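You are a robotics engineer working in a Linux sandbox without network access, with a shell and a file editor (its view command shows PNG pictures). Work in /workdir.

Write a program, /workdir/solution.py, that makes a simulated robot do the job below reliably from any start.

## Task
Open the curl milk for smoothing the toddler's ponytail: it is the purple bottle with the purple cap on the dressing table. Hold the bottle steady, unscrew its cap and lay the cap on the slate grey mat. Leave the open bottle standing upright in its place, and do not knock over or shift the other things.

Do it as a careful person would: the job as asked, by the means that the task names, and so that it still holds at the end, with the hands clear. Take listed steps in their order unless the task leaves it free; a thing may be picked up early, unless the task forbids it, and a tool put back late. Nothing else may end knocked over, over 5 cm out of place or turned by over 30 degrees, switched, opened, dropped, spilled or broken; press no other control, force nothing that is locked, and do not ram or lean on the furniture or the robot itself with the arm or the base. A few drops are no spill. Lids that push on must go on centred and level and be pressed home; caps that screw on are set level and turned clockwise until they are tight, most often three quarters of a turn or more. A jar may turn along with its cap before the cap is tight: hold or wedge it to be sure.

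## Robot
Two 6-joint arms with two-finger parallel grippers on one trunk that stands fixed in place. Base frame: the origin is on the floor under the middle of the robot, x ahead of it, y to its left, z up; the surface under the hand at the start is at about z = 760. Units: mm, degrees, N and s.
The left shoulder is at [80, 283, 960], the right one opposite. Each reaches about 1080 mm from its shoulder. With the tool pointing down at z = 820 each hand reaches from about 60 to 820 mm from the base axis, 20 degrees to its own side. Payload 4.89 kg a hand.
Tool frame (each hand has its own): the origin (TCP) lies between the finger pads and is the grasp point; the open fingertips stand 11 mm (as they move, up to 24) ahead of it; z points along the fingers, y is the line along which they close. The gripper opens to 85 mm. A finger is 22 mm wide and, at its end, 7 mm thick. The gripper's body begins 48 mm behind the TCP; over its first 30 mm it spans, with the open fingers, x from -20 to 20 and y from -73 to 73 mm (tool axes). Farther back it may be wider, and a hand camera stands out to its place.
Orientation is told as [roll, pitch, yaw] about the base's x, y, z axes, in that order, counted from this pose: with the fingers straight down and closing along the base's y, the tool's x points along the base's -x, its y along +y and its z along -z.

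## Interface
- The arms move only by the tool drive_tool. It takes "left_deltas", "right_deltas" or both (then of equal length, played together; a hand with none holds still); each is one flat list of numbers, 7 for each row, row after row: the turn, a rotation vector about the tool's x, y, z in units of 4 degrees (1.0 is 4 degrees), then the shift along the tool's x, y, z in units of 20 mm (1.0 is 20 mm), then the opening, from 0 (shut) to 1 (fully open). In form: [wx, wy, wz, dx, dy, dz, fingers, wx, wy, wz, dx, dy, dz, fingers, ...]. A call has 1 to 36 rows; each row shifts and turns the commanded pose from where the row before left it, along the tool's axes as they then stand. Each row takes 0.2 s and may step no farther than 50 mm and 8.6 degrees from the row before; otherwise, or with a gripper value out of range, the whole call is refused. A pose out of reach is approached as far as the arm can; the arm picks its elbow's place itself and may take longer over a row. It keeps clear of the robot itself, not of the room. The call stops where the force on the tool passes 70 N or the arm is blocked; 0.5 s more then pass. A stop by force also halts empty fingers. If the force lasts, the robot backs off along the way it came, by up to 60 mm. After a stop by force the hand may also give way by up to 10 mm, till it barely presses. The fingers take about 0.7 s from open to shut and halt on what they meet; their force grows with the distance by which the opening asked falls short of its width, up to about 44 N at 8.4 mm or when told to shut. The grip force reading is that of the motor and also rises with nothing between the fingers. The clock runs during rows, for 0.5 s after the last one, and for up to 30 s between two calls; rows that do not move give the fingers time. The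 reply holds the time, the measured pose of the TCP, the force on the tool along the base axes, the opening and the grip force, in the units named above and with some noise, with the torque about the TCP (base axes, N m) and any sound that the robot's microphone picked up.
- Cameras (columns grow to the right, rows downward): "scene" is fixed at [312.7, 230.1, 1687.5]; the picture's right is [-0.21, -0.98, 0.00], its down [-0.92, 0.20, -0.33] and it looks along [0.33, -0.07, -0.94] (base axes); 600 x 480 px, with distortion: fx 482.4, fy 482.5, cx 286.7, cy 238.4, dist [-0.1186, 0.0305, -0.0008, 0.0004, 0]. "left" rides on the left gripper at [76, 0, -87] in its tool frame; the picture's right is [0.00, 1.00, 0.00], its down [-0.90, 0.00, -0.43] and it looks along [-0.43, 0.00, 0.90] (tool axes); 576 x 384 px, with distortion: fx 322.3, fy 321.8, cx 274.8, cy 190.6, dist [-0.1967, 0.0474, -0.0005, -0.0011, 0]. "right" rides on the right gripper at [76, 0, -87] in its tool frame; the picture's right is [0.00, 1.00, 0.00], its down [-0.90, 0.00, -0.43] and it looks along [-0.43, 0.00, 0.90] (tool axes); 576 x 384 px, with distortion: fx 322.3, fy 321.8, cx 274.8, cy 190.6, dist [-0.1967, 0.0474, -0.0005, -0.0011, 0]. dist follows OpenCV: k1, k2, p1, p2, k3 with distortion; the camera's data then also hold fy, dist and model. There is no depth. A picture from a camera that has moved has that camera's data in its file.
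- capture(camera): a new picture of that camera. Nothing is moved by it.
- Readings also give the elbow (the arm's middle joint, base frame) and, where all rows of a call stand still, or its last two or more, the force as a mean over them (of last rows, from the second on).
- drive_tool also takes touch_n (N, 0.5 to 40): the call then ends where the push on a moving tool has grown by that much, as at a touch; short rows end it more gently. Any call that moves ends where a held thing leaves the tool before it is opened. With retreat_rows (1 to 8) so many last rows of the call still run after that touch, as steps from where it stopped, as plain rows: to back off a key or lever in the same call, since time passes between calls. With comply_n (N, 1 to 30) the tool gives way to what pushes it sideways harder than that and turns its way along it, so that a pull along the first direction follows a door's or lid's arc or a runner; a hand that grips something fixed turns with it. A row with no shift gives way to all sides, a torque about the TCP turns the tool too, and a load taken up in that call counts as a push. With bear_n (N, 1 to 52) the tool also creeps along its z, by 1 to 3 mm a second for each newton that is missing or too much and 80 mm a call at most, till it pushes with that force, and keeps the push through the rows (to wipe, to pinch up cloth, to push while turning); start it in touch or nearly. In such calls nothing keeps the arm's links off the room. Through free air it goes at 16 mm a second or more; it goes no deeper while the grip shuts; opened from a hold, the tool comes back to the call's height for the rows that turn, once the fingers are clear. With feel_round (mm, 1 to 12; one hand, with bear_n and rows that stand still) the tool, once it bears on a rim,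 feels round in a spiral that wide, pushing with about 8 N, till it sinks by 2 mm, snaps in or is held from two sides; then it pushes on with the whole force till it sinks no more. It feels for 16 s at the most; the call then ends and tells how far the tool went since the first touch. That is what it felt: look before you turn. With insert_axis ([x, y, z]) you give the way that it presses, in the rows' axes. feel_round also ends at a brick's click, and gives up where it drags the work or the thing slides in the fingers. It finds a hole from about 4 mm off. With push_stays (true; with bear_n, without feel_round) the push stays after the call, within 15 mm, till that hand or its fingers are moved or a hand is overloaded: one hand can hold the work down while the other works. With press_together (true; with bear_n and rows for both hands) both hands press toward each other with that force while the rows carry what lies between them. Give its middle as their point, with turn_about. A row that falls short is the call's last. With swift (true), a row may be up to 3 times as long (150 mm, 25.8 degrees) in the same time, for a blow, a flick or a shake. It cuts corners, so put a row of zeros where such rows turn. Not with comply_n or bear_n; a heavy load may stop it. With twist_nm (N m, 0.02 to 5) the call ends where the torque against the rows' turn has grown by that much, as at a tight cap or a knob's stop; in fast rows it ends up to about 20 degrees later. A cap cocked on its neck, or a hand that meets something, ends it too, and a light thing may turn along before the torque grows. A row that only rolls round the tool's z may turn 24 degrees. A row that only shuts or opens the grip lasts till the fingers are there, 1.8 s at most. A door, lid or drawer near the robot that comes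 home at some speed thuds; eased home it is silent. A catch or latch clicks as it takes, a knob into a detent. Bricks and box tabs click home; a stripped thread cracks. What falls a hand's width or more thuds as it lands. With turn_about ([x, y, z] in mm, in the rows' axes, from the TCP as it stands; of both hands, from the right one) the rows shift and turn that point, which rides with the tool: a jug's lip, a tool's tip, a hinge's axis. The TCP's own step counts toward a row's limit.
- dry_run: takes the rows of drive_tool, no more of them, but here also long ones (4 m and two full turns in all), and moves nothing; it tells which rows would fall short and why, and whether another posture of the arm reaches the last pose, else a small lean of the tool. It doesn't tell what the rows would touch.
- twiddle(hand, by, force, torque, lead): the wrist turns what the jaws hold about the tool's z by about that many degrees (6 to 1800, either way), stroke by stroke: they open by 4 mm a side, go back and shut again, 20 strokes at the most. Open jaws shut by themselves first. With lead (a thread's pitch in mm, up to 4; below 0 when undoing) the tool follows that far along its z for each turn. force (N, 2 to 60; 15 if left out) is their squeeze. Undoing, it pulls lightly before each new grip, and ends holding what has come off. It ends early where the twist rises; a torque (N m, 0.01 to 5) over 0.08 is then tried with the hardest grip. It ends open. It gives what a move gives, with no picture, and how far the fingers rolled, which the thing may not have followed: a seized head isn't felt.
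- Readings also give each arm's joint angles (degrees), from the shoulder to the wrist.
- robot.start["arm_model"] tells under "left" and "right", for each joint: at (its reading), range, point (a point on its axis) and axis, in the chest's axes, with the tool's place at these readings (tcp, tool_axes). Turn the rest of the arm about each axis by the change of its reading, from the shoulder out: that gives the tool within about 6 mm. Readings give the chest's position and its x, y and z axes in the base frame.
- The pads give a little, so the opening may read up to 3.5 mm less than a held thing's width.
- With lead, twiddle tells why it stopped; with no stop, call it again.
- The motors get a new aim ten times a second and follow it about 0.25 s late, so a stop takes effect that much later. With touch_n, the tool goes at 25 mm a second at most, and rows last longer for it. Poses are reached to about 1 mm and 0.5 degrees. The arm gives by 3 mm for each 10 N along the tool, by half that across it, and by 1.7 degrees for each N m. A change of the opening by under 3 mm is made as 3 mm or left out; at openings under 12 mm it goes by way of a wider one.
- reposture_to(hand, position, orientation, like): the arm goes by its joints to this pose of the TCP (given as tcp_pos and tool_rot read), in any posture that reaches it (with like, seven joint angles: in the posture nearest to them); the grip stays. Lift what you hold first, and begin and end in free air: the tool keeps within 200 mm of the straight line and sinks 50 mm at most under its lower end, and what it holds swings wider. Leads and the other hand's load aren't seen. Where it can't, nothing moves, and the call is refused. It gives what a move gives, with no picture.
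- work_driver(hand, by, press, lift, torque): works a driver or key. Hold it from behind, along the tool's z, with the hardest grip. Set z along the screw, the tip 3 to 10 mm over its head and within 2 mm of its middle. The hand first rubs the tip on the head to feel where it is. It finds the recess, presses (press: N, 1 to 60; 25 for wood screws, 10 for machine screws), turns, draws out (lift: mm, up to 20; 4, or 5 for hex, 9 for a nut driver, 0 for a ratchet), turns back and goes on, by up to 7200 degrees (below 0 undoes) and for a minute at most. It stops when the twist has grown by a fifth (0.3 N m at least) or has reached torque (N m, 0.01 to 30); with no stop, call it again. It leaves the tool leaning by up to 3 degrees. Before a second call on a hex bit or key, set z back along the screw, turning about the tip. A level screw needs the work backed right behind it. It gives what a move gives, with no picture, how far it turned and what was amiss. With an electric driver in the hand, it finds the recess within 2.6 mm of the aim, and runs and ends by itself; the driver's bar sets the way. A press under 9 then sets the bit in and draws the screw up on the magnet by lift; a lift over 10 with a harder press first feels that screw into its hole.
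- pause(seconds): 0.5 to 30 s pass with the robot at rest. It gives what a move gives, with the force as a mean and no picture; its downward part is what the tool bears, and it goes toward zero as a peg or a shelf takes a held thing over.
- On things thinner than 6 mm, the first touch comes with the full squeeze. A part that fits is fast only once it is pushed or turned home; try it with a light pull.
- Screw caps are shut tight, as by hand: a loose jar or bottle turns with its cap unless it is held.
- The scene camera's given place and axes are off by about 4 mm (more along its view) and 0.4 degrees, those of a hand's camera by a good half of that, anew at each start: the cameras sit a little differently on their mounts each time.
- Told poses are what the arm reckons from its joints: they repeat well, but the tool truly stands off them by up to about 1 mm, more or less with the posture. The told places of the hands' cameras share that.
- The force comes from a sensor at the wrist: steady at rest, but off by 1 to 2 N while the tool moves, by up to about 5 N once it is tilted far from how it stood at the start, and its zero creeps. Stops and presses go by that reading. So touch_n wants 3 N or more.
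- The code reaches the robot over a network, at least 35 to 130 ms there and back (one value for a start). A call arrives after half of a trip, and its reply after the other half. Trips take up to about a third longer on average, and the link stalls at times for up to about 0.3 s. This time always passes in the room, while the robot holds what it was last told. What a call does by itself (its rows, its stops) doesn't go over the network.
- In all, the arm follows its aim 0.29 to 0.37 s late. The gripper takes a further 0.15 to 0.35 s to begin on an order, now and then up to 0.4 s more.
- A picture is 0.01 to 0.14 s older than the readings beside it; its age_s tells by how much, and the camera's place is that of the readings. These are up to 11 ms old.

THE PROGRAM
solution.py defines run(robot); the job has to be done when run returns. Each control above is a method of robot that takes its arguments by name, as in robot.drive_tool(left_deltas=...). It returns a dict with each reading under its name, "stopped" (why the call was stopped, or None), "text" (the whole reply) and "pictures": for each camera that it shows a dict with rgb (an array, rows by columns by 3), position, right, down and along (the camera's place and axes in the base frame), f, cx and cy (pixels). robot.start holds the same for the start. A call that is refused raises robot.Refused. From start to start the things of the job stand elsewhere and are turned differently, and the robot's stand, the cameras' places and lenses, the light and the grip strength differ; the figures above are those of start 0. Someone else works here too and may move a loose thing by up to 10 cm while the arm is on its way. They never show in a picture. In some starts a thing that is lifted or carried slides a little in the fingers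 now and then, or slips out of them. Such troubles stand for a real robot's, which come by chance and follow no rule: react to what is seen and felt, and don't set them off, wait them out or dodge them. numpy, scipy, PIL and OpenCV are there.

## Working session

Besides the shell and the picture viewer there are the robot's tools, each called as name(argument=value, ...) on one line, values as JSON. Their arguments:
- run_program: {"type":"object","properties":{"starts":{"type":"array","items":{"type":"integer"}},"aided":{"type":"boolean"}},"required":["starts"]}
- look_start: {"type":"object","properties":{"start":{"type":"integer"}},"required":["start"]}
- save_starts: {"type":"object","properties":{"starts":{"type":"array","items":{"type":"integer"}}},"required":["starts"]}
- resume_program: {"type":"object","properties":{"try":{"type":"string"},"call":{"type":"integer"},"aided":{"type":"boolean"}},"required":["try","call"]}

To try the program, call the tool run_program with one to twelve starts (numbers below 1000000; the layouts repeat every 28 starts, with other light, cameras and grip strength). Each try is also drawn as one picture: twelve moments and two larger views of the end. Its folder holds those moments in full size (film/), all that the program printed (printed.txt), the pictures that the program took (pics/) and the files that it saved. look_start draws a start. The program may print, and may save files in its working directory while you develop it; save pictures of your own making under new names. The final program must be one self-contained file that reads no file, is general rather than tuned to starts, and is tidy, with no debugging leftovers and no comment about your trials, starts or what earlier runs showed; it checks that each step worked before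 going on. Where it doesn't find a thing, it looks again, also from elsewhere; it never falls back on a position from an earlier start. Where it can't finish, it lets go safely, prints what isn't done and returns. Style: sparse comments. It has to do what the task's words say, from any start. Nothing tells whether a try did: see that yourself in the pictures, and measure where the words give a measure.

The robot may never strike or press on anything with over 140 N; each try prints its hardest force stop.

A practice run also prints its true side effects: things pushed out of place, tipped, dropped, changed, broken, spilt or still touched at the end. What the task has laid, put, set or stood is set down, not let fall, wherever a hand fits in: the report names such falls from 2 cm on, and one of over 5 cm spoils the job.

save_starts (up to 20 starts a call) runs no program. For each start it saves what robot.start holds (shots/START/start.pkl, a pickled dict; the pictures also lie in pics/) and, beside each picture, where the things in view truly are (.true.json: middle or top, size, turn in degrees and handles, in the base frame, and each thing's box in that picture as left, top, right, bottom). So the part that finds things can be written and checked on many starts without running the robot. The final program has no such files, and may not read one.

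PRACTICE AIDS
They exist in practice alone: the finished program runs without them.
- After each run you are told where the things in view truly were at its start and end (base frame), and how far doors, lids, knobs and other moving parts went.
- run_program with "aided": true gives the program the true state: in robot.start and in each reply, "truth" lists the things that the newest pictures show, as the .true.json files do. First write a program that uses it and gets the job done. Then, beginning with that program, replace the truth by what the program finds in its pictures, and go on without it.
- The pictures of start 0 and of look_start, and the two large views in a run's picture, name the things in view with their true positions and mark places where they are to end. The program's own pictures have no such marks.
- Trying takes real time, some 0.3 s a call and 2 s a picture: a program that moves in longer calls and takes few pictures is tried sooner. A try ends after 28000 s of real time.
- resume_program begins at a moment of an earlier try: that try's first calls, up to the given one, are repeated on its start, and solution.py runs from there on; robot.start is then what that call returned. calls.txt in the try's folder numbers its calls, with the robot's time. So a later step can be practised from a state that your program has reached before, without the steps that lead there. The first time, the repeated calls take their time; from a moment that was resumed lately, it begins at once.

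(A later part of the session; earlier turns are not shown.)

```bash
cd /workdir && cp main.py solution.py && wc solution.py && cat solution.py
```

```text
  906  4833 41490 solution.py
"""Open the purple bottle: one hand holds it, the other unscrews the cap and lays it on the mat."""
from collections import namedtuple
from itertools import product

import cv2
import numpy as np
from scipy import ndimage
from scipy.spatial.distance import cdist
from scipy.spatial.transform import Rotation

TABLE = 760.0
BOTTLE_RADIUS, BOTTLE_HEIGHT = 26.0, 181.0
CAP_RADIUS, CAP_HEIGHT, COLLAR_HEIGHT, THREAD_PITCH = 16.0, 20.0, 6.0, 3.0
BOTTLE_PROFILE = ((122, BOTTLE_RADIUS), (136, 23), (153, 14), (162, CAP_RADIUS))
MAT_SIZE, MAT_THICKNESS = (240.0, 210.0), 5.0
CAP_TOP = TABLE + BOTTLE_HEIGHT
LOOSE_TOP = CAP_TOP + THREAD_PITCH
MAT_TOP = TABLE + MAT_THICKNESS

SURVEY_HEIGHT = TABLE + 390
TRAVEL_HEIGHT = TABLE + 350
SURVEY_SHIFTS = (0, -25, 20, -45, 10, -12)
OPEN, BOTTLE_OPENING, PICK_OPENING, CAP_OPENING = 85.0, 78.0, 56.0, 46.0
BOTTLE_WIDTHS, CAP_WIDTHS, LOOSE_CAP_WIDTHS = (42, 58), (27, 38), (15, 40)
STROKE, MAX_STROKES, CAP_LIFT, LIGHT_PULL = 90.0, 16, 55.0, 4
LEANS = (0, 8, -8, 16, -16, 24, -24)

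UP = np.array([0.0, 0.0, 1.0])
TOOL_DOWN = np.diag([-1.0, 1.0, -1.0])
RING = np.array([[np.cos(a), np.sin(a)] for a in np.radians(np.arange(0, 360, 10))])

Pose = namedtuple("Pose", "p R")
Plan = namedtuple("Plan", "score gap choice")
NO_PLAN = Plan(-np.inf, -np.inf, None)


class Setback(Exception):
    """A step did not work out."""


# Geometry

def turn(axis, degrees):
    return Rotation.from_euler(axis, degrees, degrees=True).as_matrix()


def at_height(xy, z):
    xy = np.asarray(xy, float)
    return np.concatenate([xy, np.full(xy.shape[:-1] + (1,), z)], -1)


def shifted(pose, by):
    return Pose(pose.p + by, pose.R)


def apart(a, b):
    return np.linalg.norm(a.p - b.p) > 8 or Rotation.from_matrix(a.R.T @ b.R).magnitude() > np.radians(6)


def ramp(value, zero, one):
    return np.clip((value - zero) / (one - zero), 0, 1)


def floor_grid(cell):
    return np.dstack(np.meshgrid(np.arange(200, 1000, cell), np.arange(-750, 750, cell), indexing="ij"))


def cylinder(xy, radius, bottom, top):
    return np.vstack([at_height(xy + radius * RING, z) for z in (bottom, top)])


def fingertip(opening):
    """How far the fingertips stand ahead of the TCP."""
    return 24 - 13 * (opening / OPEN) ** 2


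def line(a, b, step=35.0, long_way=False):
    """Poses after a up to b, one for each row; long_way rolls the wrist the other way round."""
    normal = np.cross(a.R[:, 2], b.R[:, 2])
    sine = np.linalg.norm(normal)
    swing = normal / max(sine, 1e-12) * np.arctan2(sine, a.R[:, 2] @ b.R[:, 2])
    rest = (Rotation.from_rotvec(swing).as_matrix() @ a.R).T @ b.R
    roll = np.arctan2(rest[1, 0], rest[0, 0])
    if long_way:
        roll -= np.copysign(2 * np.pi, roll)
    angle = np.degrees(np.hypot(np.linalg.norm(swing), roll))
    rows = int(np.ceil(max(np.linalg.norm(b.p - a.p) / step, angle / 7, 1)))
    t = np.arange(1, rows + 1)[:, None] / rows
    axes = Rotation.from_rotvec(t * swing).as_matrix() @ a.R @ Rotation.from_rotvec(t * roll * UP).as_matrix()
    return [Pose(p, R) for p, R in zip(a.p + t * (b.p - a.p), axes)]


def through(stations, step=35.0):
    return [pose for a, b in zip(stations, stations[1:]) for pose in line(a, b, step)]


def hold_stations(xy, heading, pitch, height):
    """The way down beside the bottle and in round its body, with the camera under the hand."""
    R = turn("z", heading) @ turn("y", pitch - 90) @ TOOL_DOWN
    grip = Pose(at_height(xy, TABLE + height) - 6 * R[:, 2], R)
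    before = shifted(grip, -60 * R[:, 2])
    return [shifted(before, 130 * UP), before, grip]


def cap_grip(xy, top, yaw, lean):
    """Pads on the cap's wall, tips short of its lower edge. The tool leans about its closing line."""
    R = turn("z", yaw) @ turn("y", lean) @ TOOL_DOWN
    tips = top - CAP_HEIGHT + 3 + 11 * abs(R[2, 0])
    return Pose(at_height(xy, tips) - fingertip(2 * CAP_RADIUS) * R[:, 2], R)


def stroke(xy, top, yaw, lean, rise=0.0):
    """One anticlockwise stroke about the cap's axis, centred on yaw."""
    return [cap_grip(xy, top + t * rise, yaw + (t - 0.5) * STROKE, lean) for t in np.linspace(0, 1, 16)]


def unscrew_stations(xy, yaw, lean):
    arc = stroke(xy, CAP_TOP, yaw, lean)[::3]
    return [shifted(arc[0], CAP_LIFT * UP), *arc, shifted(arc[-1], CAP_LIFT * UP)]


def lay_stations(xy, yaw, lean):
    grip = cap_grip(xy, MAT_TOP + CAP_HEIGHT, yaw, lean)
    above = at_height(grip.p[:2], TRAVEL_HEIGHT)
    return [Pose(above, turn("z", yaw) @ TOOL_DOWN), Pose(above, grip.R), shifted(grip, 30 * UP), grip]


# Seeing

class View:
    """A hand camera's picture, with colour maps that are NaN where the fingers hide the room."""

    def __init__(self, picture, opening):
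        self.rgb = np.asarray(picture["rgb"], np.uint8)
        self.eye = np.asarray(picture["position"], float)
        self.axes = np.column_stack([picture["right"], picture["down"], picture["along"]])
        self.lens = np.array([[picture["f"], 0, picture["cx"]], [0, picture["fy"], picture["cy"]], [0, 0, 1]])
        self.dist = np.asarray(picture["dist"], float)

        row, col = np.indices(self.rgb.shape[:2])
        below, aside = (row - picture["cy"]) / picture["fy"], abs(col - picture["cx"]) / picture["f"]
        between = (aside < opening / 290) & (below < 0.55) & (opening > CAP_OPENING - 5)
        self.visible = (below < (0.11 if opening > 80 else 0.02)) | between

        log = np.log(self.smoothed(0.8) + 6)
        green = log[..., 1]
        tint = log[..., [0, 2]] - green[..., None]
        unclipped = self.rgb.max(2) < 250
        white = unclipped & (green >= np.median(green[unclipped]))
        red, blue = np.moveaxis(tint - np.median(tint[white], 0), 2, 0)
        shade = green - np.median(green[white])
        hidden = np.where(self.visible, 0, np.nan).astype(np.float32)
        self.purple = ramp(np.minimum(red, 0.8 * blue), 0.04, 0.15) + hidden
        self.lilac = self.purple * ramp(blue - 0.85 * red, -0.02, 0.05)
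        self.slate = ramp(blue - red, 0.06, 0.2) * ramp(red, 0.08, 0) * ramp(shade, -0.15, -0.45) + hidden

    def smoothed(self, sigma):
        return cv2.GaussianBlur(self.rgb.astype(np.float32), (0, 0), sigma)

    def project(self, points):
        x, y, z = np.moveaxis((points - self.eye) @ self.axes, -1, 0)
        x, y = x / np.maximum(z, 1), y / np.maximum(z, 1)
        k1, k2, p1, p2, k3 = self.dist
        r2 = x * x + y * y
        gain = 1 + r2 * (k1 + r2 * (k2 + r2 * k3))
        u = x * gain + 2 * p1 * x * y + p2 * (r2 + 2 * x * x)
        v = y * gain + 2 * p2 * x * y + p1 * (r2 + 2 * y * y)
        pixels = np.stack([u, v], -1) * self.lens.diagonal()[:2] + self.lens[:2, 2]
        return np.where(((z > 1) & (r2 < 4))[..., None], pixels, -1e3)

    @staticmethod
    def read(colour, pixels):
        return ndimage.map_coordinates(colour, [pixels[..., 1], pixels[..., 0]], order=1, cval=np.nan)

    def sample(self, colour, points):
        return self.read(colour, self.project(points))

    def cap_outline(self, xy, top=CAP_TOP, height=CAP_HEIGHT + COLLAR_HEIGHT):
        """Lilac inside less lilac outside, along the outline of a cap at xy."""
        pixels = self.project(cylinder(xy, CAP_RADIUS, top - height, top))
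        edge = pixels[np.argmax(RING @ pixels.T, 1)]
        scale = self.lens[0, 0] / np.linalg.norm(at_height(xy, top) - self.eye)
        out = np.multiply.outer([0.7, 2, 3.5], RING) * scale
        return (self.read(self.lilac, edge - out) - self.read(self.lilac, edge + out)).ravel()

    def loose_cap_outline(self, xy):
        return self.cap_outline(xy, TABLE + MAT_THICKNESS / 2 + CAP_HEIGHT, CAP_HEIGHT)

    def body_outline(self, xy):
        """Purple inside less purple outside, on the weaker flank at each height of an upright bottle at xy."""
        side, out, height = np.meshgrid([-1, 1], [1, 2.5, 4], np.arange(10, BOTTLE_HEIGHT, 6), indexing="ij")
        radius = np.interp(height, *zip(*BOTTLE_PROFILE))
        dx, dy = self.eye[:2] - xy
        angle = np.arctan2(dy, dx) + side * np.arccos(radius / max(np.hypot(dx, dy), BOTTLE_RADIUS))

        def flank(at):
            points = np.stack([xy[0] + at * np.cos(angle), xy[1] + at * np.sin(angle), TABLE + height], -1)
            return self.sample(self.purple, points)

        return (flank(radius - out) - flank(radius + out)).min(0).ravel()

    def bottle_outline(self, xy):
        return np.concatenate([self.cap_outline(xy), self.body_outline(xy)])

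    def bare_mat(self, xy):
        """How slate grey the least grey direction round xy is."""
        disc = xy + np.multiply.outer([22, 26, 30], RING)
        return support(self.sample(self.slate, at_height(disc, MAT_TOP)), 0.1).min()


def support(values, doubt):
    """Mean of the values that were seen, drawn toward zero where these are few."""
    return np.nansum(values, 0) / (np.isfinite(values).sum(0) + doubt)


def fit_outline(views, outline, xy):
    """The place near xy where the outline fits best, and its contrast there."""
    def contrast(place):
        return support(np.concatenate([outline(view, place) for view in views]), 10)

    for step in (3, 1, 0.3):
        xy = max((xy + step * np.array(d) for d in product(range(-3, 4), repeat=2)), key=contrast)
    return xy, contrast(xy)


def elect(views, places, votes, outline, what):
    """The place with most votes, refined by fitting the outline in the views that voted for it."""
    best = np.argmax(support(votes, 3))
    witnesses = [view for view, vote in zip(views, votes) if vote[best] > 0.5]
    if len(witnesses) >= 2:
        xy, contrast = fit_outline(witnesses, outline, places[best])
        if contrast > 0.22:
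            return xy
    raise Setback(f"{what} was not found")


def find_bottle(views):
    places = floor_grid(5).reshape(-1, 2)
    votes = [view.sample(view.lilac, at_height(places, CAP_TOP - 8))
             * view.sample(view.purple, at_height(places, TABLE + 115))
             * view.sample(view.purple, at_height(places, TABLE + 50)) for view in views]
    return elect(views, places, votes, View.bottle_outline, "the purple bottle with the purple cap")


def find_loose_cap(views, bottle):
    places = floor_grid(4).reshape(-1, 2)
    places = places[np.linalg.norm(places - bottle, axis=1) > BOTTLE_RADIUS + CAP_HEIGHT / 2]
    patch = at_height(places + 6 * RING[::9, None], TABLE + 13)
    votes = [view.sample(view.lilac, patch).mean(0) for view in views]
    return elect(views, places, votes, View.loose_cap_outline, "the loose cap")


def is_capped(views, bottle):
    mouth = at_height(bottle + 5 * RING[::9], CAP_TOP - 4)
    return support(np.concatenate([view.sample(view.lilac, mouth) for view in views]), 3) > 0.35


def find_mat(views):
    """The spots on the mat with room for the cap and the fingers."""
    cell = 3
    grid = floor_grid(cell)
    seen = np.sort([view.sample(view.slate, at_height(grid, MAT_TOP)) for view in views], 0)
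    slate = np.nan_to_num(np.take_along_axis(seen, np.isfinite(seen).sum(0, keepdims=True) // 2, 0)[0])
    half = np.array(MAT_SIZE) / 2
    offsets = cell * np.dstack(np.mgrid[-62:63, -62:63])
    fits = []
    for yaw in range(0, 180, 3):
        axes = turn("z", yaw)[:2, :2]
        beyond = (abs(offsets @ axes) - half).max(2)
        inside, border = (beyond < 0) & (beyond > -30), (beyond >= 0) & (beyond < 15)
        match = cv2.filter2D(slate, -1, inside / inside.sum() - border / border.sum(),
                             borderType=cv2.BORDER_CONSTANT)
        fits.append((match.max(), grid.reshape(-1, 2)[match.argmax()], axes))
    contrast, centre, axes = max(fits, key=lambda fit: fit[0])
    if contrast < 0.35:
        raise Setback("the slate grey mat was not found")
    mat = (abs((grid - centre) @ axes) < half).all(2)
    bare = mat & (ndimage.median_filter(slate, 3) > 0.5 * np.median(slate[mat]))
    room = cell * ndimage.distance_transform_edt(bare)[::5, ::5]
    if room.max() < 30:
        raise Setback("no free spot was found on the mat")
    return grid[::5, ::5][room >= np.clip(room.max() - 5, 30, 42)]


class Stereo:
    """Heights of the edges in a view, from sweeping a level plane through its neighbours."""

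    SIZE = (450, 300)
    LENS = np.array([[200.0, 0, 218], [0, 200, 150], [0, 0, 1]])

    def __init__(self, view, ignored):
        self.eye = view.eye
        self.matrix = self.LENS @ view.axes.T
        maps = cv2.initUndistortRectifyMap(view.lens, view.dist, None, self.LENS, self.SIZE, cv2.CV_32FC1)
        image = np.sqrt(view.smoothed(0.9) + 4)
        image = cv2.remap(image, *maps, cv2.INTER_LINEAR, borderMode=cv2.BORDER_REPLICATE)
        visible = cv2.erode(cv2.remap(view.visible.astype(np.uint8), *maps, cv2.INTER_NEAREST), np.ones((5, 5))) > 0
        detail = (image - cv2.GaussianBlur(image, (0, 0), 2)) * visible[..., None]
        energy = cv2.blur((detail ** 2).sum(2), (5, 5))
        grain = max(np.percentile(energy[visible], 15), 1e-4)
        self.detail = detail / np.sqrt(energy + 4 * grain)[..., None]
        silhouette = cv2.convexHull(self.project(ignored).astype(np.int32))
        wanted = cv2.fillConvexPoly(visible.astype(np.uint8), silhouette, 0) > 0
        self.sure = wanted & (energy > 6 * grain)
        self.weight = 1 / np.sqrt(self.overlap(self.detail) + 0.05)
        self.height = np.zeros(visible.shape, np.float32)

    def project(self, points):
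        u, v, w = self.matrix @ (points - self.eye).T
        return np.column_stack([u, v]) / np.maximum(w, 1)[:, None]

    def overlap(self, detail):
        return cv2.blur(cv2.transform(detail * self.detail, np.ones((1, 3))), (7, 7))

    def plane(self, z):
        return self.matrix @ np.column_stack([[1, 0, 0], [0, 1, 0], z * UP - self.eye])

    def sweep(self, neighbours):
        best = np.zeros(self.height.shape, np.float32)
        flags = cv2.INTER_LINEAR | cv2.WARP_INVERSE_MAP
        for z in self.eye[2] - 1 / np.linspace(1 / self.eye[2], 1 / 160, 125):
            score = np.zeros_like(best)
            for other in neighbours:
                warp = other.plane(z) @ np.linalg.inv(self.plane(z))
                match = self.overlap(cv2.warpPerspective(other.detail, warp, self.SIZE, flags=flags))
                match *= self.weight * cv2.warpPerspective(other.weight, warp, self.SIZE, flags=flags)
                score += np.maximum(match - 0.5, 0)
            self.height[score > best] = z
            best = np.maximum(best, score)
        self.sure &= best > 0.45

    def points(self):
        row, col = np.nonzero(self.sure & (self.height > TABLE - 15))
        rays = np.column_stack([col, row, np.ones_like(row)]) @ np.linalg.inv(self.matrix).T
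        return self.eye + rays * ((self.height[row, col] - self.eye[2]) / rays[:, 2])[:, None]

    def verdict(self, points):
        """Which points this view confirms, and which it sees through."""
        height = ndimage.map_coordinates(self.height * self.sure, self.project(points).T[::-1], order=0)
< truncated lines 342-579 >
... None:
            if self.opening == 0:
                width = self.reading("grip_width")
                for opening in (width + 7, 1.55 * width + 2):
                    self.grip(min(opening, OPEN))
            self.go(Pose(self.way_out, self.aim.R), 8)
            self.way_out = None

    def look(self):
        return View(self.body.robot.capture(camera=self.name)["pictures"][self.name], self.reading("grip_width"))


class Body:
    """Both hands, and the moves that have to mind the room and each other."""

    def __init__(self, robot):
        self.robot, self.state = robot, robot.start
        self.hands = [Hand(self, "left"), Hand(self, "right")]

    def other(self, hand):
        return self.hands[1 - self.hands.index(hand)]

    def drive(self, paths, **guard):
        """Play a path for each hand given; returns why it was stopped, if it was."""
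        length = max(map(len, paths.values())) + 1
        paths = {hand: path + path[-1:] * (length - len(path)) for hand, path in paths.items()}
        for first in range(0, length, 36):
            parts = {hand: path[first:first + 36] for hand, path in paths.items()}
            deltas = {f"{hand.name}_deltas": hand.rows(part) for hand, part in parts.items()}
            self.state = self.robot.drive_tool(**deltas, **guard)
            for hand in self.hands:
                hand.aim = hand.pose()
            if self.state["stopped"]:
                return self.state["stopped"]
            for hand, part in parts.items():
                if apart(hand.aim, part[-1]):
                    raise Setback(f"the {hand.name} arm fell short of its aim")
                # A gripping hand yields under load, so its reading is no base for the next move.
                if hand.opening == 0:
                    hand.aim = part[-1]
        return None

    def move(self, paths):
        stopped = self.drive(paths)
        if stopped:
            raise Setback(f"a move was {stopped}")

    def travel(self, hand, goal, room=None, step=30.0):
        """Up, across and down to goal, turning on whichever part of the way leaves most room."""
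        a, b = hand.arm.aloft(hand.aim), hand.arm.aloft(goal)
        others, width = self.other(hand).balls(), hand.reading("grip_width")
        best = NO_PLAN
        for long_way, shares in product((False, True), ((0, 1), (0.5, 0.5), (0, 0), (1, 1))):
            begin, end = (Pose(a.p + share * (b.p - a.p), R) for share, R in zip(shares, (a.R, b.R)))
            path = through([hand.aim, a, begin], step) + line(begin, end, step, long_way)
            path += through([end, b, goal], step)
            score, gap = hand.arm.rate(path, width, room, others, spare=0.2)
            if gap > -10 and score - 0.2 * len(path) > best.score:
                best = Plan(score - 0.2 * len(path), gap, path)
        if not best.choice:
            raise Setback(f"the {hand.name} hand has no clear way")
        hand.follow(best.choice)

    def stand_by(self, hand):
        """Make way for the other hand, staying over the table."""
        self.travel(hand, hand.arm.aloft(Pose((hand.aim.p + hand.arm.rest().p) / 2, TOOL_DOWN)), step=20)

    def park(self, hand):
        hand.back_out()
        self.travel(hand, hand.arm.rest())

    def withdraw(self):
        """Clear both hands, first the one that comes from above. Returns the hand that carries the cap, if any."""
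        carrier = None
        for hand in sorted(self.hands, key=lambda hand: hand.aim.R[2, 2]):
            self.park(hand)
            if hand.holds(LOOSE_CAP_WIDTHS):
                carrier = hand
            elif hand.opening < OPEN:
                hand.grip(OPEN)
        return carrier

    def survey(self, shift):
        """Pictures from a grid of places over the table, a list for each hand."""
        views = [[], []]
        for row, x in enumerate(np.arange(380, 741, 90) + shift):
            for lane in (2, 1, 0) if row % 2 else (0, 1, 2):
                paths = {}
                for hand, side, out in zip(self.hands, (1, -1), (lane, 2 - lane)):
                    goal = Pose(at_height([x, side * (100 + 105 * out)], SURVEY_HEIGHT),
                                turn("x", side * 6 * out) @ TOOL_DOWN)
                    paths[hand] = line(hand.aim, goal)
                self.move(paths)
                for hand, taken in zip(self.hands, views):
                    taken.append(hand.look())
        self.move({hand: line(hand.aim, hand.arm.rest()) for hand in self.hands})
        return views


class Job:
    """The steps of the task. After a setback, work() takes up from the state that things are in."""

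    def __init__(self, robot):
        self.body = Body(robot)
        self.room = self.bottle = self.spots = None
        self.least_contrast = 0.2
        self.lean = 0
        self.unscrewed = self.cap_laid = False

    def work(self, shift):
        carrier = self.body.withdraw()
        left, right = self.body.survey(shift)
        self.spots = find_mat(left + right)
        if carrier:
            self.map_room(left, right, self.bottle, BOTTLE_RADIUS, CAP_TOP)
            self.lay_cap(carrier)
        elif self.unscrewed and not is_capped(left + right, self.bottle):
            cap = find_loose_cap(left + right, self.bottle)
            self.map_room(left, right, cap, CAP_RADIUS, MAT_TOP + 2 * CAP_RADIUS)
            self.lay_cap(self.pick_up(cap))
        else:
            self.bottle = find_bottle(left + right)
            self.map_room(left, right, self.bottle, BOTTLE_RADIUS, CAP_TOP)
            self.open_bottle(*self.share_work())
        self.body.withdraw()

    def open_bottle(self, holder, turner, hold, unscrew, lay):
        self.hold_bottle(holder, *hold.choice[1:])
        self.unscrew(turner, *unscrew.choice[1:])
        if self.way_to_mat(turner, self.lean).score > lay.score - 3:
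            self.lay_cap(turner)
            self.release_bottle(holder)
        else:
            # The holding arm narrows the way to the mat, so it leaves first.
            self.body.stand_by(turner)
            self.release_bottle(holder)
            self.body.park(holder)
            self.lay_cap(turner)

    def map_room(self, left, right, xy, radius, top):
        """Map everything but the thing that is to be gripped."""
        ignored = cylinder(xy, radius + 15, TABLE, top)
        self.room = Room(np.vstack([point_cloud(left, ignored), point_cloud(right, ignored)]),
                         [hand.arm.base for hand in self.body.hands])

    def in_the_way(self, hand):
        return np.vstack([self.body.other(hand).balls(), bottle_balls(self.bottle)])

    def way_to_mat(self, hand, lean):
        return plan_lay(hand.arm, self.spots, lean, self.room, self.in_the_way(hand))

    def share_work(self):
        """Which hand holds the bottle and how, such that the other can unscrew the cap and lay it down."""
        options = []
        for holder, turner in (self.body.hands, self.body.hands[::-1]):
            hold = plan_hold(holder.arm, self.bottle, self.room, turner.balls())
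            if not hold.choice:
                continue
            holding = holder.arm.balls(hold_stations(*hold.choice)[-1:], 2 * BOTTLE_RADIUS)[0]
            for lean in LEANS:
                unscrew = plan_unscrew(turner.arm, self.bottle, lean, self.room, holding)
                lay = self.way_to_mat(turner, lean) if unscrew.choice else NO_PLAN
                if lay.choice:
                    options.append((joint_score(hold, unscrew, lay), holder, turner, hold, unscrew, lay))
        if not options:
            raise Setback("there is no clear way to work on the bottle")
        return max(options, key=lambda option: option[0])[1:]

    def expect(self, contrast, what):
        if contrast < self.least_contrast:
            # Glare can spoil a close look, so each fresh survey is trusted over it a little more.
            self.least_contrast *= 0.7
            raise Setback(f"{what} is not where it was expected")

    def sight(self, hand, outline, expected, what, within=np.inf):
        xy, contrast = fit_outline([hand.look()], outline, expected)
        self.expect(contrast if np.linalg.norm(xy - expected) < within else 0, what)
        return xy

    def sight_mat(self, hand, xy):
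        self.expect(hand.look().bare_mat(xy) / 2, "the mat")

    def hold_bottle(self, hand, *approach):
        above, before, _ = hold_stations(self.bottle, *approach)
        self.body.travel(hand, above, self.room)
        for pose in line(above, before, 50):
            self.sight(hand, View.body_outline, self.bottle, "the bottle")
            hand.approach(pose, "the bottle")
        self.bottle = self.sight(hand, View.body_outline, self.bottle, "the bottle", 12)
        _, before, grip = hold_stations(self.bottle, *approach)
        hand.way_out = before.p
        for pose in line(before, grip, 35):
            hand.approach(pose, "the bottle")
            self.sight(hand, View.body_outline, self.bottle, "the bottle", 10)
        hand.grip(2 * BOTTLE_RADIUS + 8)
        hand.grip(0)
        hand.confirm(BOTTLE_WIDTHS, "the bottle")

    def unscrew(self, hand, yaw, lean):
        self.lean = lean
        self.body.travel(hand, unscrew_stations(self.bottle, yaw, lean)[0], self.room)
        hand.grip(CAP_OPENING)
        seen = self.sight(hand, View.cap_outline, self.bottle, "the cap")
        axis = self.bottle + np.clip((seen - self.bottle) / 3, -2, 2)
        top = LOOSE_TOP if self.unscrewed else CAP_TOP
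        above = unscrew_stations(axis, yaw, lean)[0]
        hand.go(above)
        hand.way_out = above.p
        hand.approach(stroke(axis, top, yaw, lean)[0], "the cap")
        # A cap that has dropped back on the neck may need no turning.
        if self.unscrewed:
            hand.grip(0)
            if self.lift_cap(hand, LIGHT_PULL):
                return
        for count in range(MAX_STROKES):
            free = hand.reading("force")
            hand.grip(0)
            hand.confirm(CAP_WIDTHS, "the cap")
            self.body.other(hand).confirm(BOTTLE_WIDTHS, "the bottle")
            axis = axis + hand.off_centre(hand.reading("force") - free)
            rise = min(THREAD_PITCH * STROKE / 360, LOOSE_TOP - top)
            hand.follow(stroke(axis, top, yaw, lean, rise))
            top += rise
            loaded = hand.reading("force")
            if self.lift_cap(hand, max(LIGHT_PULL, count)):
                return
            axis = axis + hand.off_centre(loaded - hand.reading("force"))
            hand.follow(stroke(axis, top, yaw, lean)[::-1])
        raise Setback("the cap does not come off")

    def lift_cap(self, hand, pull):
        """Take the cap off if a light pull does it; else open the fingers round it again."""
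        seated = hand.aim
        if hand.feel(shifted(seated, 14 * UP), 1, pull) and hand.holds(CAP_WIDTHS):
            hand.go(Pose(at_height(hand.aim.p[:2], seated.p[2]), hand.aim.R), 3)
            hand.grip(CAP_OPENING)
            return False
        self.unscrewed, hand.way_out = True, None
        hand.go(shifted(seated, CAP_LIFT * UP), 8)
        hand.confirm(LOOSE_CAP_WIDTHS, "the cap")
        return True

    def pick_up(self, cap):
        """Take up a cap that lies loose, with whichever hand has more room; returns that hand."""
        options = []
        for hand, lean in product(self.body.hands, LEANS):
            pick = plan_pick(hand.arm, cap, lean, self.room, self.in_the_way(hand))
            lay = self.way_to_mat(hand, lean) if pick.choice else NO_PLAN
            if lay.choice:
                options.append((joint_score(pick, lay), hand, lean, pick))
        if not options:
            raise Setback("the loose cap is out of reach")
        _, hand, self.lean, pick = max(options, key=lambda option: option[0])
        hand.grip(PICK_OPENING)
        near = lay_stations(*pick.choice)[2]
        self.body.travel(hand, shifted(near, 150 * UP), self.room)
        hand.approach(shifted(near, 40 * UP), "the loose cap")
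        cap = self.sight(hand, View.loose_cap_outline, cap, "the loose cap")
        near, grip = lay_stations(cap, *pick.choice[1:])[2:]
        hand.approach(near, "the loose cap")
        hand.way_out = near.p
        if hand.feel(grip, 2, 4):
            hand.go(shifted(hand.aim, 5 * UP))
        hand.grip(0)
        hand.confirm(LOOSE_CAP_WIDTHS, "the cap")
        hand.way_out = None
        hand.go(near, 8)
        return hand

    def set_down(self, hand, grip):
        """Lower the carried cap from just above until it bears, and let go."""
        near = hand.aim
        touched = hand.feel(shifted(grip, -12 * UP), 1.5, 4.5)
        hand.confirm(LOOSE_CAP_WIDTHS, "the cap")
        if not touched or hand.aim.p[2] > grip.p[2] + 16:
            raise Setback("the cap could not be set down")
        hand.way_out = near.p
        hand.back_out()

    def lay_cap(self, hand):
        lay = self.way_to_mat(hand, self.lean)
        if not lay.choice:
            raise Setback("there is no clear way down to the mat")
        spot = lay.choice[0]
        lookout, above, near, grip = lay_stations(*lay.choice)
        self.body.travel(hand, lookout, self.room, 20)
        hand.confirm(LOOSE_CAP_WIDTHS, "the cap")
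        self.sight_mat(hand, spot)
        hand.go(above)
        hand.approach(near, "the mat")
        self.set_down(hand, grip)
        hand.follow(through([near, above, lookout], 25))
        self.sight_mat(hand, self.sight(hand, View.loose_cap_outline, spot, "the cap", 16))
        self.cap_laid = True

    def release_bottle(self, hand):
        hand.back_out()
        _, contrast = fit_outline([hand.look()], View.body_outline, self.bottle)
        if contrast < self.least_contrast:
            print("Not done: the open bottle is not seen standing in its place.")

    def give_up(self):
        """Clear both hands; a cap that is still being carried is rested on the bottle again."""
        hand = self.body.withdraw()
        if hand:
            plan = plan_unscrew(hand.arm, self.bottle, self.lean, self.room, self.body.other(hand).balls())
            if not plan.choice:
                raise Setback("there is no clear way back to the bottle")
            grip = cap_grip(self.bottle, LOOSE_TOP, *plan.choice[1:])
            self.body.travel(hand, shifted(grip, 35 * UP), self.room, 20)
            self.set_down(hand, grip)
            self.body.withdraw()


def run(robot):
    job = Job(robot)
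    for shift in SURVEY_SHIFTS:
        try:
            job.work(shift)
            return
        except (Setback, robot.Refused) as trouble:
            print(f"Setback: {trouble}.")
        if job.cap_laid:
            break
    try:
        job.give_up()
    except (Setback, robot.Refused) as trouble:
        print(f"Not done: the hands are not clear, as {trouble}.")
    if not job.cap_laid:
        print("Not done: the cap is not on the mat." if job.unscrewed else "Not done: the bottle is not open.")
```

run_program(starts=[196,197,198,199,200,201,202])

```text
start 196: the program ran to its end; ended at 224 s after 111 calls; force stops 0; side effects: none; picture: runs/012_start196/film.png
truly, at the start (base frame, mm): purple curl milk bottle middle [707.0, 117.0, 849.0], turned -142.0 degrees; slate grey heat mat top [474.0, 106.0, 765.0], turned -45.0 degrees; brown bottle cap middle [671.0, -70.0, 953.0], turned -15.0 degrees; hair dryer switch middle [453.0, 8.0, 957.0], slid to -0.0 (shut 0.0, open 24.0); dark red hair dryer middle [443.0, -1.0, 932.0], turned 55.0 degrees; black bottle cap middle [667.0, 11.0, 917.0], turned -80.0 degrees; spray can button middle [752.0, -87.0, 908.0], slid to -0.0 (shut 0.0, open 3.0); pine green shampoo bottle middle [671.0, -70.0, 861.0], turned -15.0 degrees; yellow jar lid middle [554.0, -64.0, 791.0], turned -15.0 degrees; grey balm cap middle [709.0, -61.0, 839.0], turned -15.0 degrees; black bottle cap middle [748.0, -4.0, 889.0], turned 105.0 degrees; black bottle cap middle [793.0, -23.0, 909.0], turned -115.0 degrees; dark olive lotion bottle middle [667.0, 11.0, 844.0], turned -80.0 degrees; yellow-lidded pomade jar middle [554.0, -64.0, 777.0], turned -15.0 degrees; purple bottle cap middle [707.0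, 117.0, 931.0], turned -142.0 degrees; spiral dryer stand middle [416.0, -37.0, 839.0], turned -45.0 degrees
truly, at the end (base frame, mm): purple curl milk bottle middle [705.0, 117.0, 849.0], turned -141.0 degrees; slate grey heat mat top [474.0, 106.0, 765.0], turned -45.0 degrees; dark red hair dryer middle [443.0, -1.0, 932.0], turned 55.0 degrees; hair dryer switch middle [453.0, 8.0, 957.0], slid to -0.0 (shut 0.0, open 24.0); purple bottle cap middle [426.0, 136.0, 775.0], turned -25.0 degrees
truly, parts that move: hair dryer switch slides from 0 (shut) to 24 (open) mm: -0 at the start, -0 to -0 on the way, -0 at the end; spray can button slides from 0 (shut) to 3 (open) mm: -0 at the start, -0 to -0 on the way, -0 at the end; rose hair slide tongue turns from 0 (shut) to 45 (open) degrees: -0 at the start, -0 to -0 on the way, -0 at the end

start 197: the program ran to its end; ended at 235 s after 111 calls; force stops 0; side effects: none; picture: runs/012_start197/film.png
truly, at the start (base frame, mm): purple curl milk bottle middle [710.0, 132.0, 849.0], turned 67.0 degrees; slate grey heat mat top [474.0, 106.0, 765.0], turned -45.0 degrees; brown bottle cap middle [671.0, -70.0, 953.0], turned -15.0 degrees; hair dryer switch middle [453.0, 8.0, 957.0], slid to -0.0 (shut 0.0, open 24.0); dark red hair dryer middle [443.0, -1.0, 932.0], turned 55.0 degrees; black bottle cap middle [667.0, 11.0, 917.0], turned -80.0 degrees; spray can button middle [752.0, -87.0, 908.0], slid to -0.0 (shut 0.0, open 3.0); pine green shampoo bottle middle [671.0, -70.0, 861.0], turned -15.0 degrees; purple bottle cap middle [710.0, 132.0, 931.0], turned 67.0 degrees; black bottle cap middle [748.0, -4.0, 889.0], turned 105.0 degrees; grey balm cap middle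 [709.0, -61.0, 839.0], turned -15.0 degrees; yellow jar lid middle [554.0, -64.0, 791.0], turned -15.0 degrees; black bottle cap middle [793.0, -23.0, 909.0], turned -115.0 degrees; dark olive lotion bottle middle [667.0, 11.0, 844.0], turned -80.0 degrees; yellow-lidded pomade jar middle [554.0, -64.0, 777.0], turned -15.0 degrees; hair dryer plug middle [750.0, 325.0, 808.0], turned -45.0 degrees
truly, at the end (base frame, mm): purple curl milk bottle middle [709.0, 132.0, 849.0], turned 68.0 degrees; dark red hair dryer middle [443.0, -1.0, 932.0], turned 55.0 degrees; hair dryer switch middle [453.0, 8.0, 957.0], slid to -0.0 (shut 0.0, open 24.0); purple bottle cap middle [426.0, 136.0, 775.0], turned -174.0 degrees
truly, parts that move: hair dryer switch slides from 0 (shut) to 24 (open) mm: -0 at the start, -0 to -0 on the way, -0 at the end; spray can button slides from 0 (shut) to 3 (open) mm: -0 at the start, -0 to -0 on the way, -0 at the end; rose hair slide tongue turns from 0 (shut) to 45 (open) degrees: -0 at the start, -0 to -0 on the way, -0 at the end

start 198: the program ran to its end; ended at 229 s after 109 calls; force stops 0; side effects: none; picture: runs/012_start198/film.png
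truly, at the start (base frame, mm): purple curl milk bottle middle [651.0, -179.0, 849.0], turned 57.0 degrees; slate grey heat mat top [474.0, 106.0, 765.0], turned -45.0 degrees; hair dryer switch middle [453.0, 8.0, 957.0], slid to -0.0 (shut 0.0, open 24.0); dark red hair dryer middle [443.0, -1.0, 932.0], turned 55.0 degrees; black bottle cap middle [667.0, 11.0, 917.0], turned -80.0 degrees; brown bottle cap middle [671.0, -70.0, 953.0], turned -15.0 degrees; purple bottle cap middle [651.0, -179.0, 931.0], turned 57.0 degrees; spiral dryer stand middle [416.0, -37.0, 839.0], turned -45.0 degrees; black hair slide middle [499.0, 120.0, 767.0], turned 50.0 degrees; dark olive lotion bottle middle [667.0, 11.0, 844.0], turned -80.0 degrees; rose hair slide middle [540.0, 83.0, 767.0], turned 3.0 degrees; silver bangle middle [539.0, 127.0, 767.0], turned -45.0 degrees; slate grey heat mat middle [513.0, 135.0, 762.0], turned -45.0 degrees; black bottle cap middle [748.0, -4.0, 889.0], turned 105.0 degrees; yellow jar lid middle [554.0, -64.0, 791.0], turned -15.0 degrees; pine green shampoo bottle middle [671.0, -70.0, 861.0], turned -15.0 degrees
truly, at the end (base frame, mm): purple curl milk bottle middle [651.0, -179.0, 849.0], turned 57.0 degrees; slate grey heat mat top [474.0, 106.0, 765.0], turned -45.0 degrees; dark red hair dryer middle [443.0, -1.0, 932.0], turned 55.0 degrees; hair dryer switch middle [453.0, 8.0, 957.0], slid to -0.0 (shut 0.0, open 24.0); purple bottle cap middle [425.0, 137.0, 775.0], turned 67.0 degrees
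truly, parts that move: hair dryer switch slides from 0 (shut) to 24 (open) mm: -0 at the start, -0 to -0 on the way, -0 at the end; spray can button slides from 0 (shut) to 3 (open) mm: -0 at the start, -0 to -0 on the way, -0 at the end; left little drawer slides from 0 (shut) to 52 (open) mm: 0 at the start, 0 to 0 on the way, 0 at the end

start 199: the program ran to its end; ended at 216 s after 109 calls; force stops 0; side effects: none; picture: runs/012_start199/film.png
truly, at the start (base frame, mm): purple curl milk bottle middle [637.0, -166.0, 849.0], turned 102.0 degrees; slate grey heat mat top [474.0, 106.0, 765.0], turned -45.0 degrees; hair dryer switch middle [453.0, 8.0, 957.0], slid to -0.0 (shut 0.0, open 24.0); purple bottle cap middle [637.0, -166.0, 931.0], turned 102.0 degrees; dark red hair dryer middle [443.0, -1.0, 932.0], turned 55.0 degrees; brown bottle cap middle [671.0, -70.0, 953.0], turned -15.0 degrees; black bottle cap middle [667.0, 11.0, 917.0], turned -80.0 degrees; pink silk peony middle [870.0, -219.0, 937.0], turned -18.0 degrees; spray can button middle [752.0, -87.0, 908.0], slid to -0.0 (shut 0.0, open 3.0); pine green shampoo bottle middle [671.0, -70.0, 861.0], turned -15.0 degrees; brown jar lid middle [828.0, -147.0, 897.0], turned -15.0 degrees; pink tail comb middle [583.0, -130.0, 762.0], turned 7.0 degrees; spiral dryer stand middle [416.0, -37.0, 839.0], turned -45.0 degrees; black hair slide middle [499.0, 120.0, 767.0], turned 50.0 degrees; white cream jar middle [828.0, -147.0, 884.0], turned -15.0 degrees; rose hair slide middle [540.0, 83.0, 767.0], turned 3.0 degrees
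truly, at the end (base frame, mm): purple curl milk bottle middle [638.0, -164.0, 849.0], turned 100.0 degrees; slate grey heat mat top [474.0, 106.0, 765.0], turned -45.0 degrees; dark red hair dryer middle [443.0, -1.0, 932.0], turned 55.0 degrees; hair dryer switch middle [453.0, 8.0, 957.0], slid to -0.0 (shut 0.0, open 24.0); purple bottle cap middle [421.0, 138.0, 775.0], turned 109.0 degrees
truly, parts that move: hair dryer switch slides from 0 (shut) to 24 (open) mm: -0 at the start, -0 to -0 on the way, -0 at the end; spray can button slides from 0 (shut) to 3 (open) mm: -0 at the start, -0 to -0 on the way, -0 at the end; left little drawer slides from 0 (shut) to 52 (open) mm: 0 at the start, 0 to 0 on the way, 0 at the end

start 200: the program ran to its end; ended at 221 s after 111 calls; force stops 0; side effects: none; picture: runs/012_start200/film.png
truly, at the start (base frame, mm): purple curl milk bottle middle [732.0, 78.0, 849.0], turned 120.0 degrees; slate grey heat mat top [474.0, 106.0, 765.0], turned -45.0 degrees; brown bottle cap middle [671.0, -70.0, 953.0], turned -15.0 degrees; hair dryer switch middle [453.0, 8.0, 957.0], slid to -0.0 (shut 0.0, open 24.0); dark red hair dryer middle [443.0, -1.0, 932.0], turned 55.0 degrees; black bottle cap middle [667.0, 11.0, 917.0], turned -80.0 degrees; spray can button middle [752.0, -87.0, 908.0], slid to -0.0 (shut 0.0, open 3.0); pine green shampoo bottle middle [671.0, -70.0, 861.0], turned -15.0 degrees; black bottle cap middle [748.0, -4.0, 889.0], turned 105.0 degrees; grey balm cap middle [709.0, -61.0, 839.0], turned -15.0 degrees; yellow jar lid middle [554.0, -64.0, 791.0], turned -15.0 degrees; purple bottle cap middle [732.0, 78.0, 931.0], turned 120.0 degrees; black bottle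 cap middle [793.0, -23.0, 909.0], turned -115.0 degrees; dark olive lotion bottle middle [667.0, 11.0, 844.0], turned -80.0 degrees; yellow-lidded pomade jar middle [554.0, -64.0, 777.0], turned -15.0 degrees; pink silk peony middle [870.0, -219.0, 937.0], turned -18.0 degrees
truly, at the end (base frame, mm): purple curl milk bottle middle [730.0, 77.0, 849.0], turned 119.0 degrees; slate grey heat mat top [474.0, 106.0, 765.0], turned -45.0 degrees; dark red hair dryer middle [443.0, -1.0, 932.0], turned 55.0 degrees; hair dryer switch middle [453.0, 8.0, 957.0], slid to -0.0 (shut 0.0, open 24.0); purple bottle cap middle [427.0, 119.0, 775.0], turned -126.0 degrees
truly, parts that move: hair dryer switch slides from 0 (shut) to 24 (open) mm: -0 at the start, -0 to -0 on the way, -0 at the end; spray can button slides from 0 (shut) to 3 (open) mm: -0 at the start, -0 to -0 on the way, -0 at the end

start 201: the program ran to its end; ended at 229 s after 109 calls; force stops 0; side effects: none; picture: runs/012_start201/film.png
truly, at the start (base frame, mm): purple curl milk bottle middle [576.0, -194.0, 849.0], turned -70.0 degrees; slate grey heat mat top [474.0, 106.0, 765.0], turned -45.0 degrees; hair dryer switch middle [453.0, 8.0, 957.0], slid to -0.0 (shut 0.0, open 24.0); black bottle cap middle [667.0, 11.0, 917.0], turned -80.0 degrees; dark red hair dryer middle [443.0, -1.0, 932.0], turned 55.0 degrees; brown bottle cap middle [671.0, -70.0, 953.0], turned -15.0 degrees; purple bottle cap middle [576.0, -194.0, 931.0], turned -70.0 degrees; tablet power button middle [768.0, -614.0, 951.0], slid to -0.0 (shut 0.0, open 1.0); white bottle cap middle [813.0, 106.0, 913.0], turned -45.0 degrees; black bottle cap middle [748.0, -4.0, 889.0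], turned 105.0 degrees; dark olive lotion bottle middle [667.0, 11.0, 844.0], turned -80.0 degrees; black bottle cap middle [793.0, -23.0, 909.0], turned -115.0 degrees; silver bangle middle [539.0, 127.0, 767.0], turned -45.0 degrees; pine green shampoo bottle middle [671.0, -70.0, 861.0], turned -15.0 degrees; black hair slide middle [499.0, 120.0, 767.0], turned 50.0 degrees; spray can button middle [752.0, -87.0, 908.0], slid to -0.0 (shut 0.0, open 3.0)
truly, at the end (base frame, mm): purple curl milk bottle middle [574.0, -195.0, 849.0], turned -70.0 degrees; slate grey heat mat top [474.0, 106.0, 765.0], turned -45.0 degrees; dark red hair dryer middle [443.0, -1.0, 932.0], turned 55.0 degrees; hair dryer switch middle [453.0, 8.0, 957.0], slid to -0.0 (shut 0.0, open 24.0); purple bottle cap middle [425.0, 121.0, 775.0], turned -97.0 degrees
truly, parts that move: hair dryer switch slides from 0 (shut) to 24 (open) mm: -0 at the start, -0 to -0 on the way, -0 at the end; tablet power button slides from 0 (shut) to 1 (open) mm: -0 at the start, -0 to -0 on the way, -0 at the end; spray can button slides from 0 (shut) to 3 (open) mm: -0 at the start, -0 to -0 on the way, -0 at the end

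start 202: the program ran to its end; ended at 207 s after 103 calls; force stops 0; side effects: none; picture: runs/012_start202/film.png
truly, at the start (base frame, mm): purple curl milk bottle middle [706.0, -184.0, 849.0], turned 120.0 degrees; slate grey heat mat top [474.0, 106.0, 765.0], turned -45.0 degrees; hair dryer switch middle [453.0, 8.0, 957.0], slid to -0.0 (shut 0.0, open 24.0); black bottle cap middle [667.0, 11.0, 917.0], turned -80.0 degrees; purple bottle cap middle [706.0, -184.0, 931.0], turned 120.0 degrees; dark red hair dryer middle [443.0, -1.0, 932.0], turned 55.0 degrees; brown bottle cap middle [671.0, -70.0, 953.0], turned -15.0 degrees; tablet power button middle [768.0, -614.0, 951.0], slid to -0.0 (shut 0.0, open 1.0); pink silk peony middle [870.0, -219.0, 937.0], turned -18.0 degrees; black bottle cap middle [748.0, -4.0, 889.0], turned 105.0 degrees; white bottle cap middle [813.0, 106.0, 913.0], turned -45.0 degrees; dark olive lotion bottle middle [667.0, 11.0, 844.0], turned -80.0 degrees; black bottle cap middle [793.0, -23.0, 909.0], turned -115.0 degrees; pine green shampoo bottle middle [671.0, -70.0, 861.0], turned -15.0 degrees; spray can button middle [752.0, -87.0, 908.0], slid to -0.0 (shut 0.0, open 3.0); silver bangle middle [539.0, 127.0, 767.0], turned -45.0 degrees
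truly, at the end (base frame, mm): purple curl milk bottle middle [707.0, -184.0, 849.0], turned 119.0 degrees; slate grey heat mat top [474.0, 106.0, 765.0], turned -45.0 degrees; dark red hair dryer middle [443.0, -1.0, 932.0], turned 55.0 degrees; hair dryer switch middle [453.0, 8.0, 957.0], slid to -0.0 (shut 0.0, open 24.0); purple bottle cap middle [409.0, 123.0, 775.0], turned -9.0 degrees
truly, parts that move: hair dryer switch slides from 0 (shut) to 24 (open) mm: -0 at the start, -0 to -0 on the way, -0 at the end; tablet power button slides from 0 (shut) to 1 (open) mm: -0 at the start, -0 to -0 on the way, -0 at the end; spray can button slides from 0 (shut) to 3 (open) mm: -0 at the start, -0 to -0 on the way, -0 at the end; left little drawer slides from 0 (shut) to 52 (open) mm: 0 at the start, 0 to 0 on the way, 0 at the end; black hair slide tongue turns from 0 (shut) to 45 (open) degrees: -0 at the start, -0 to -0 on the way, -0 at the end
```

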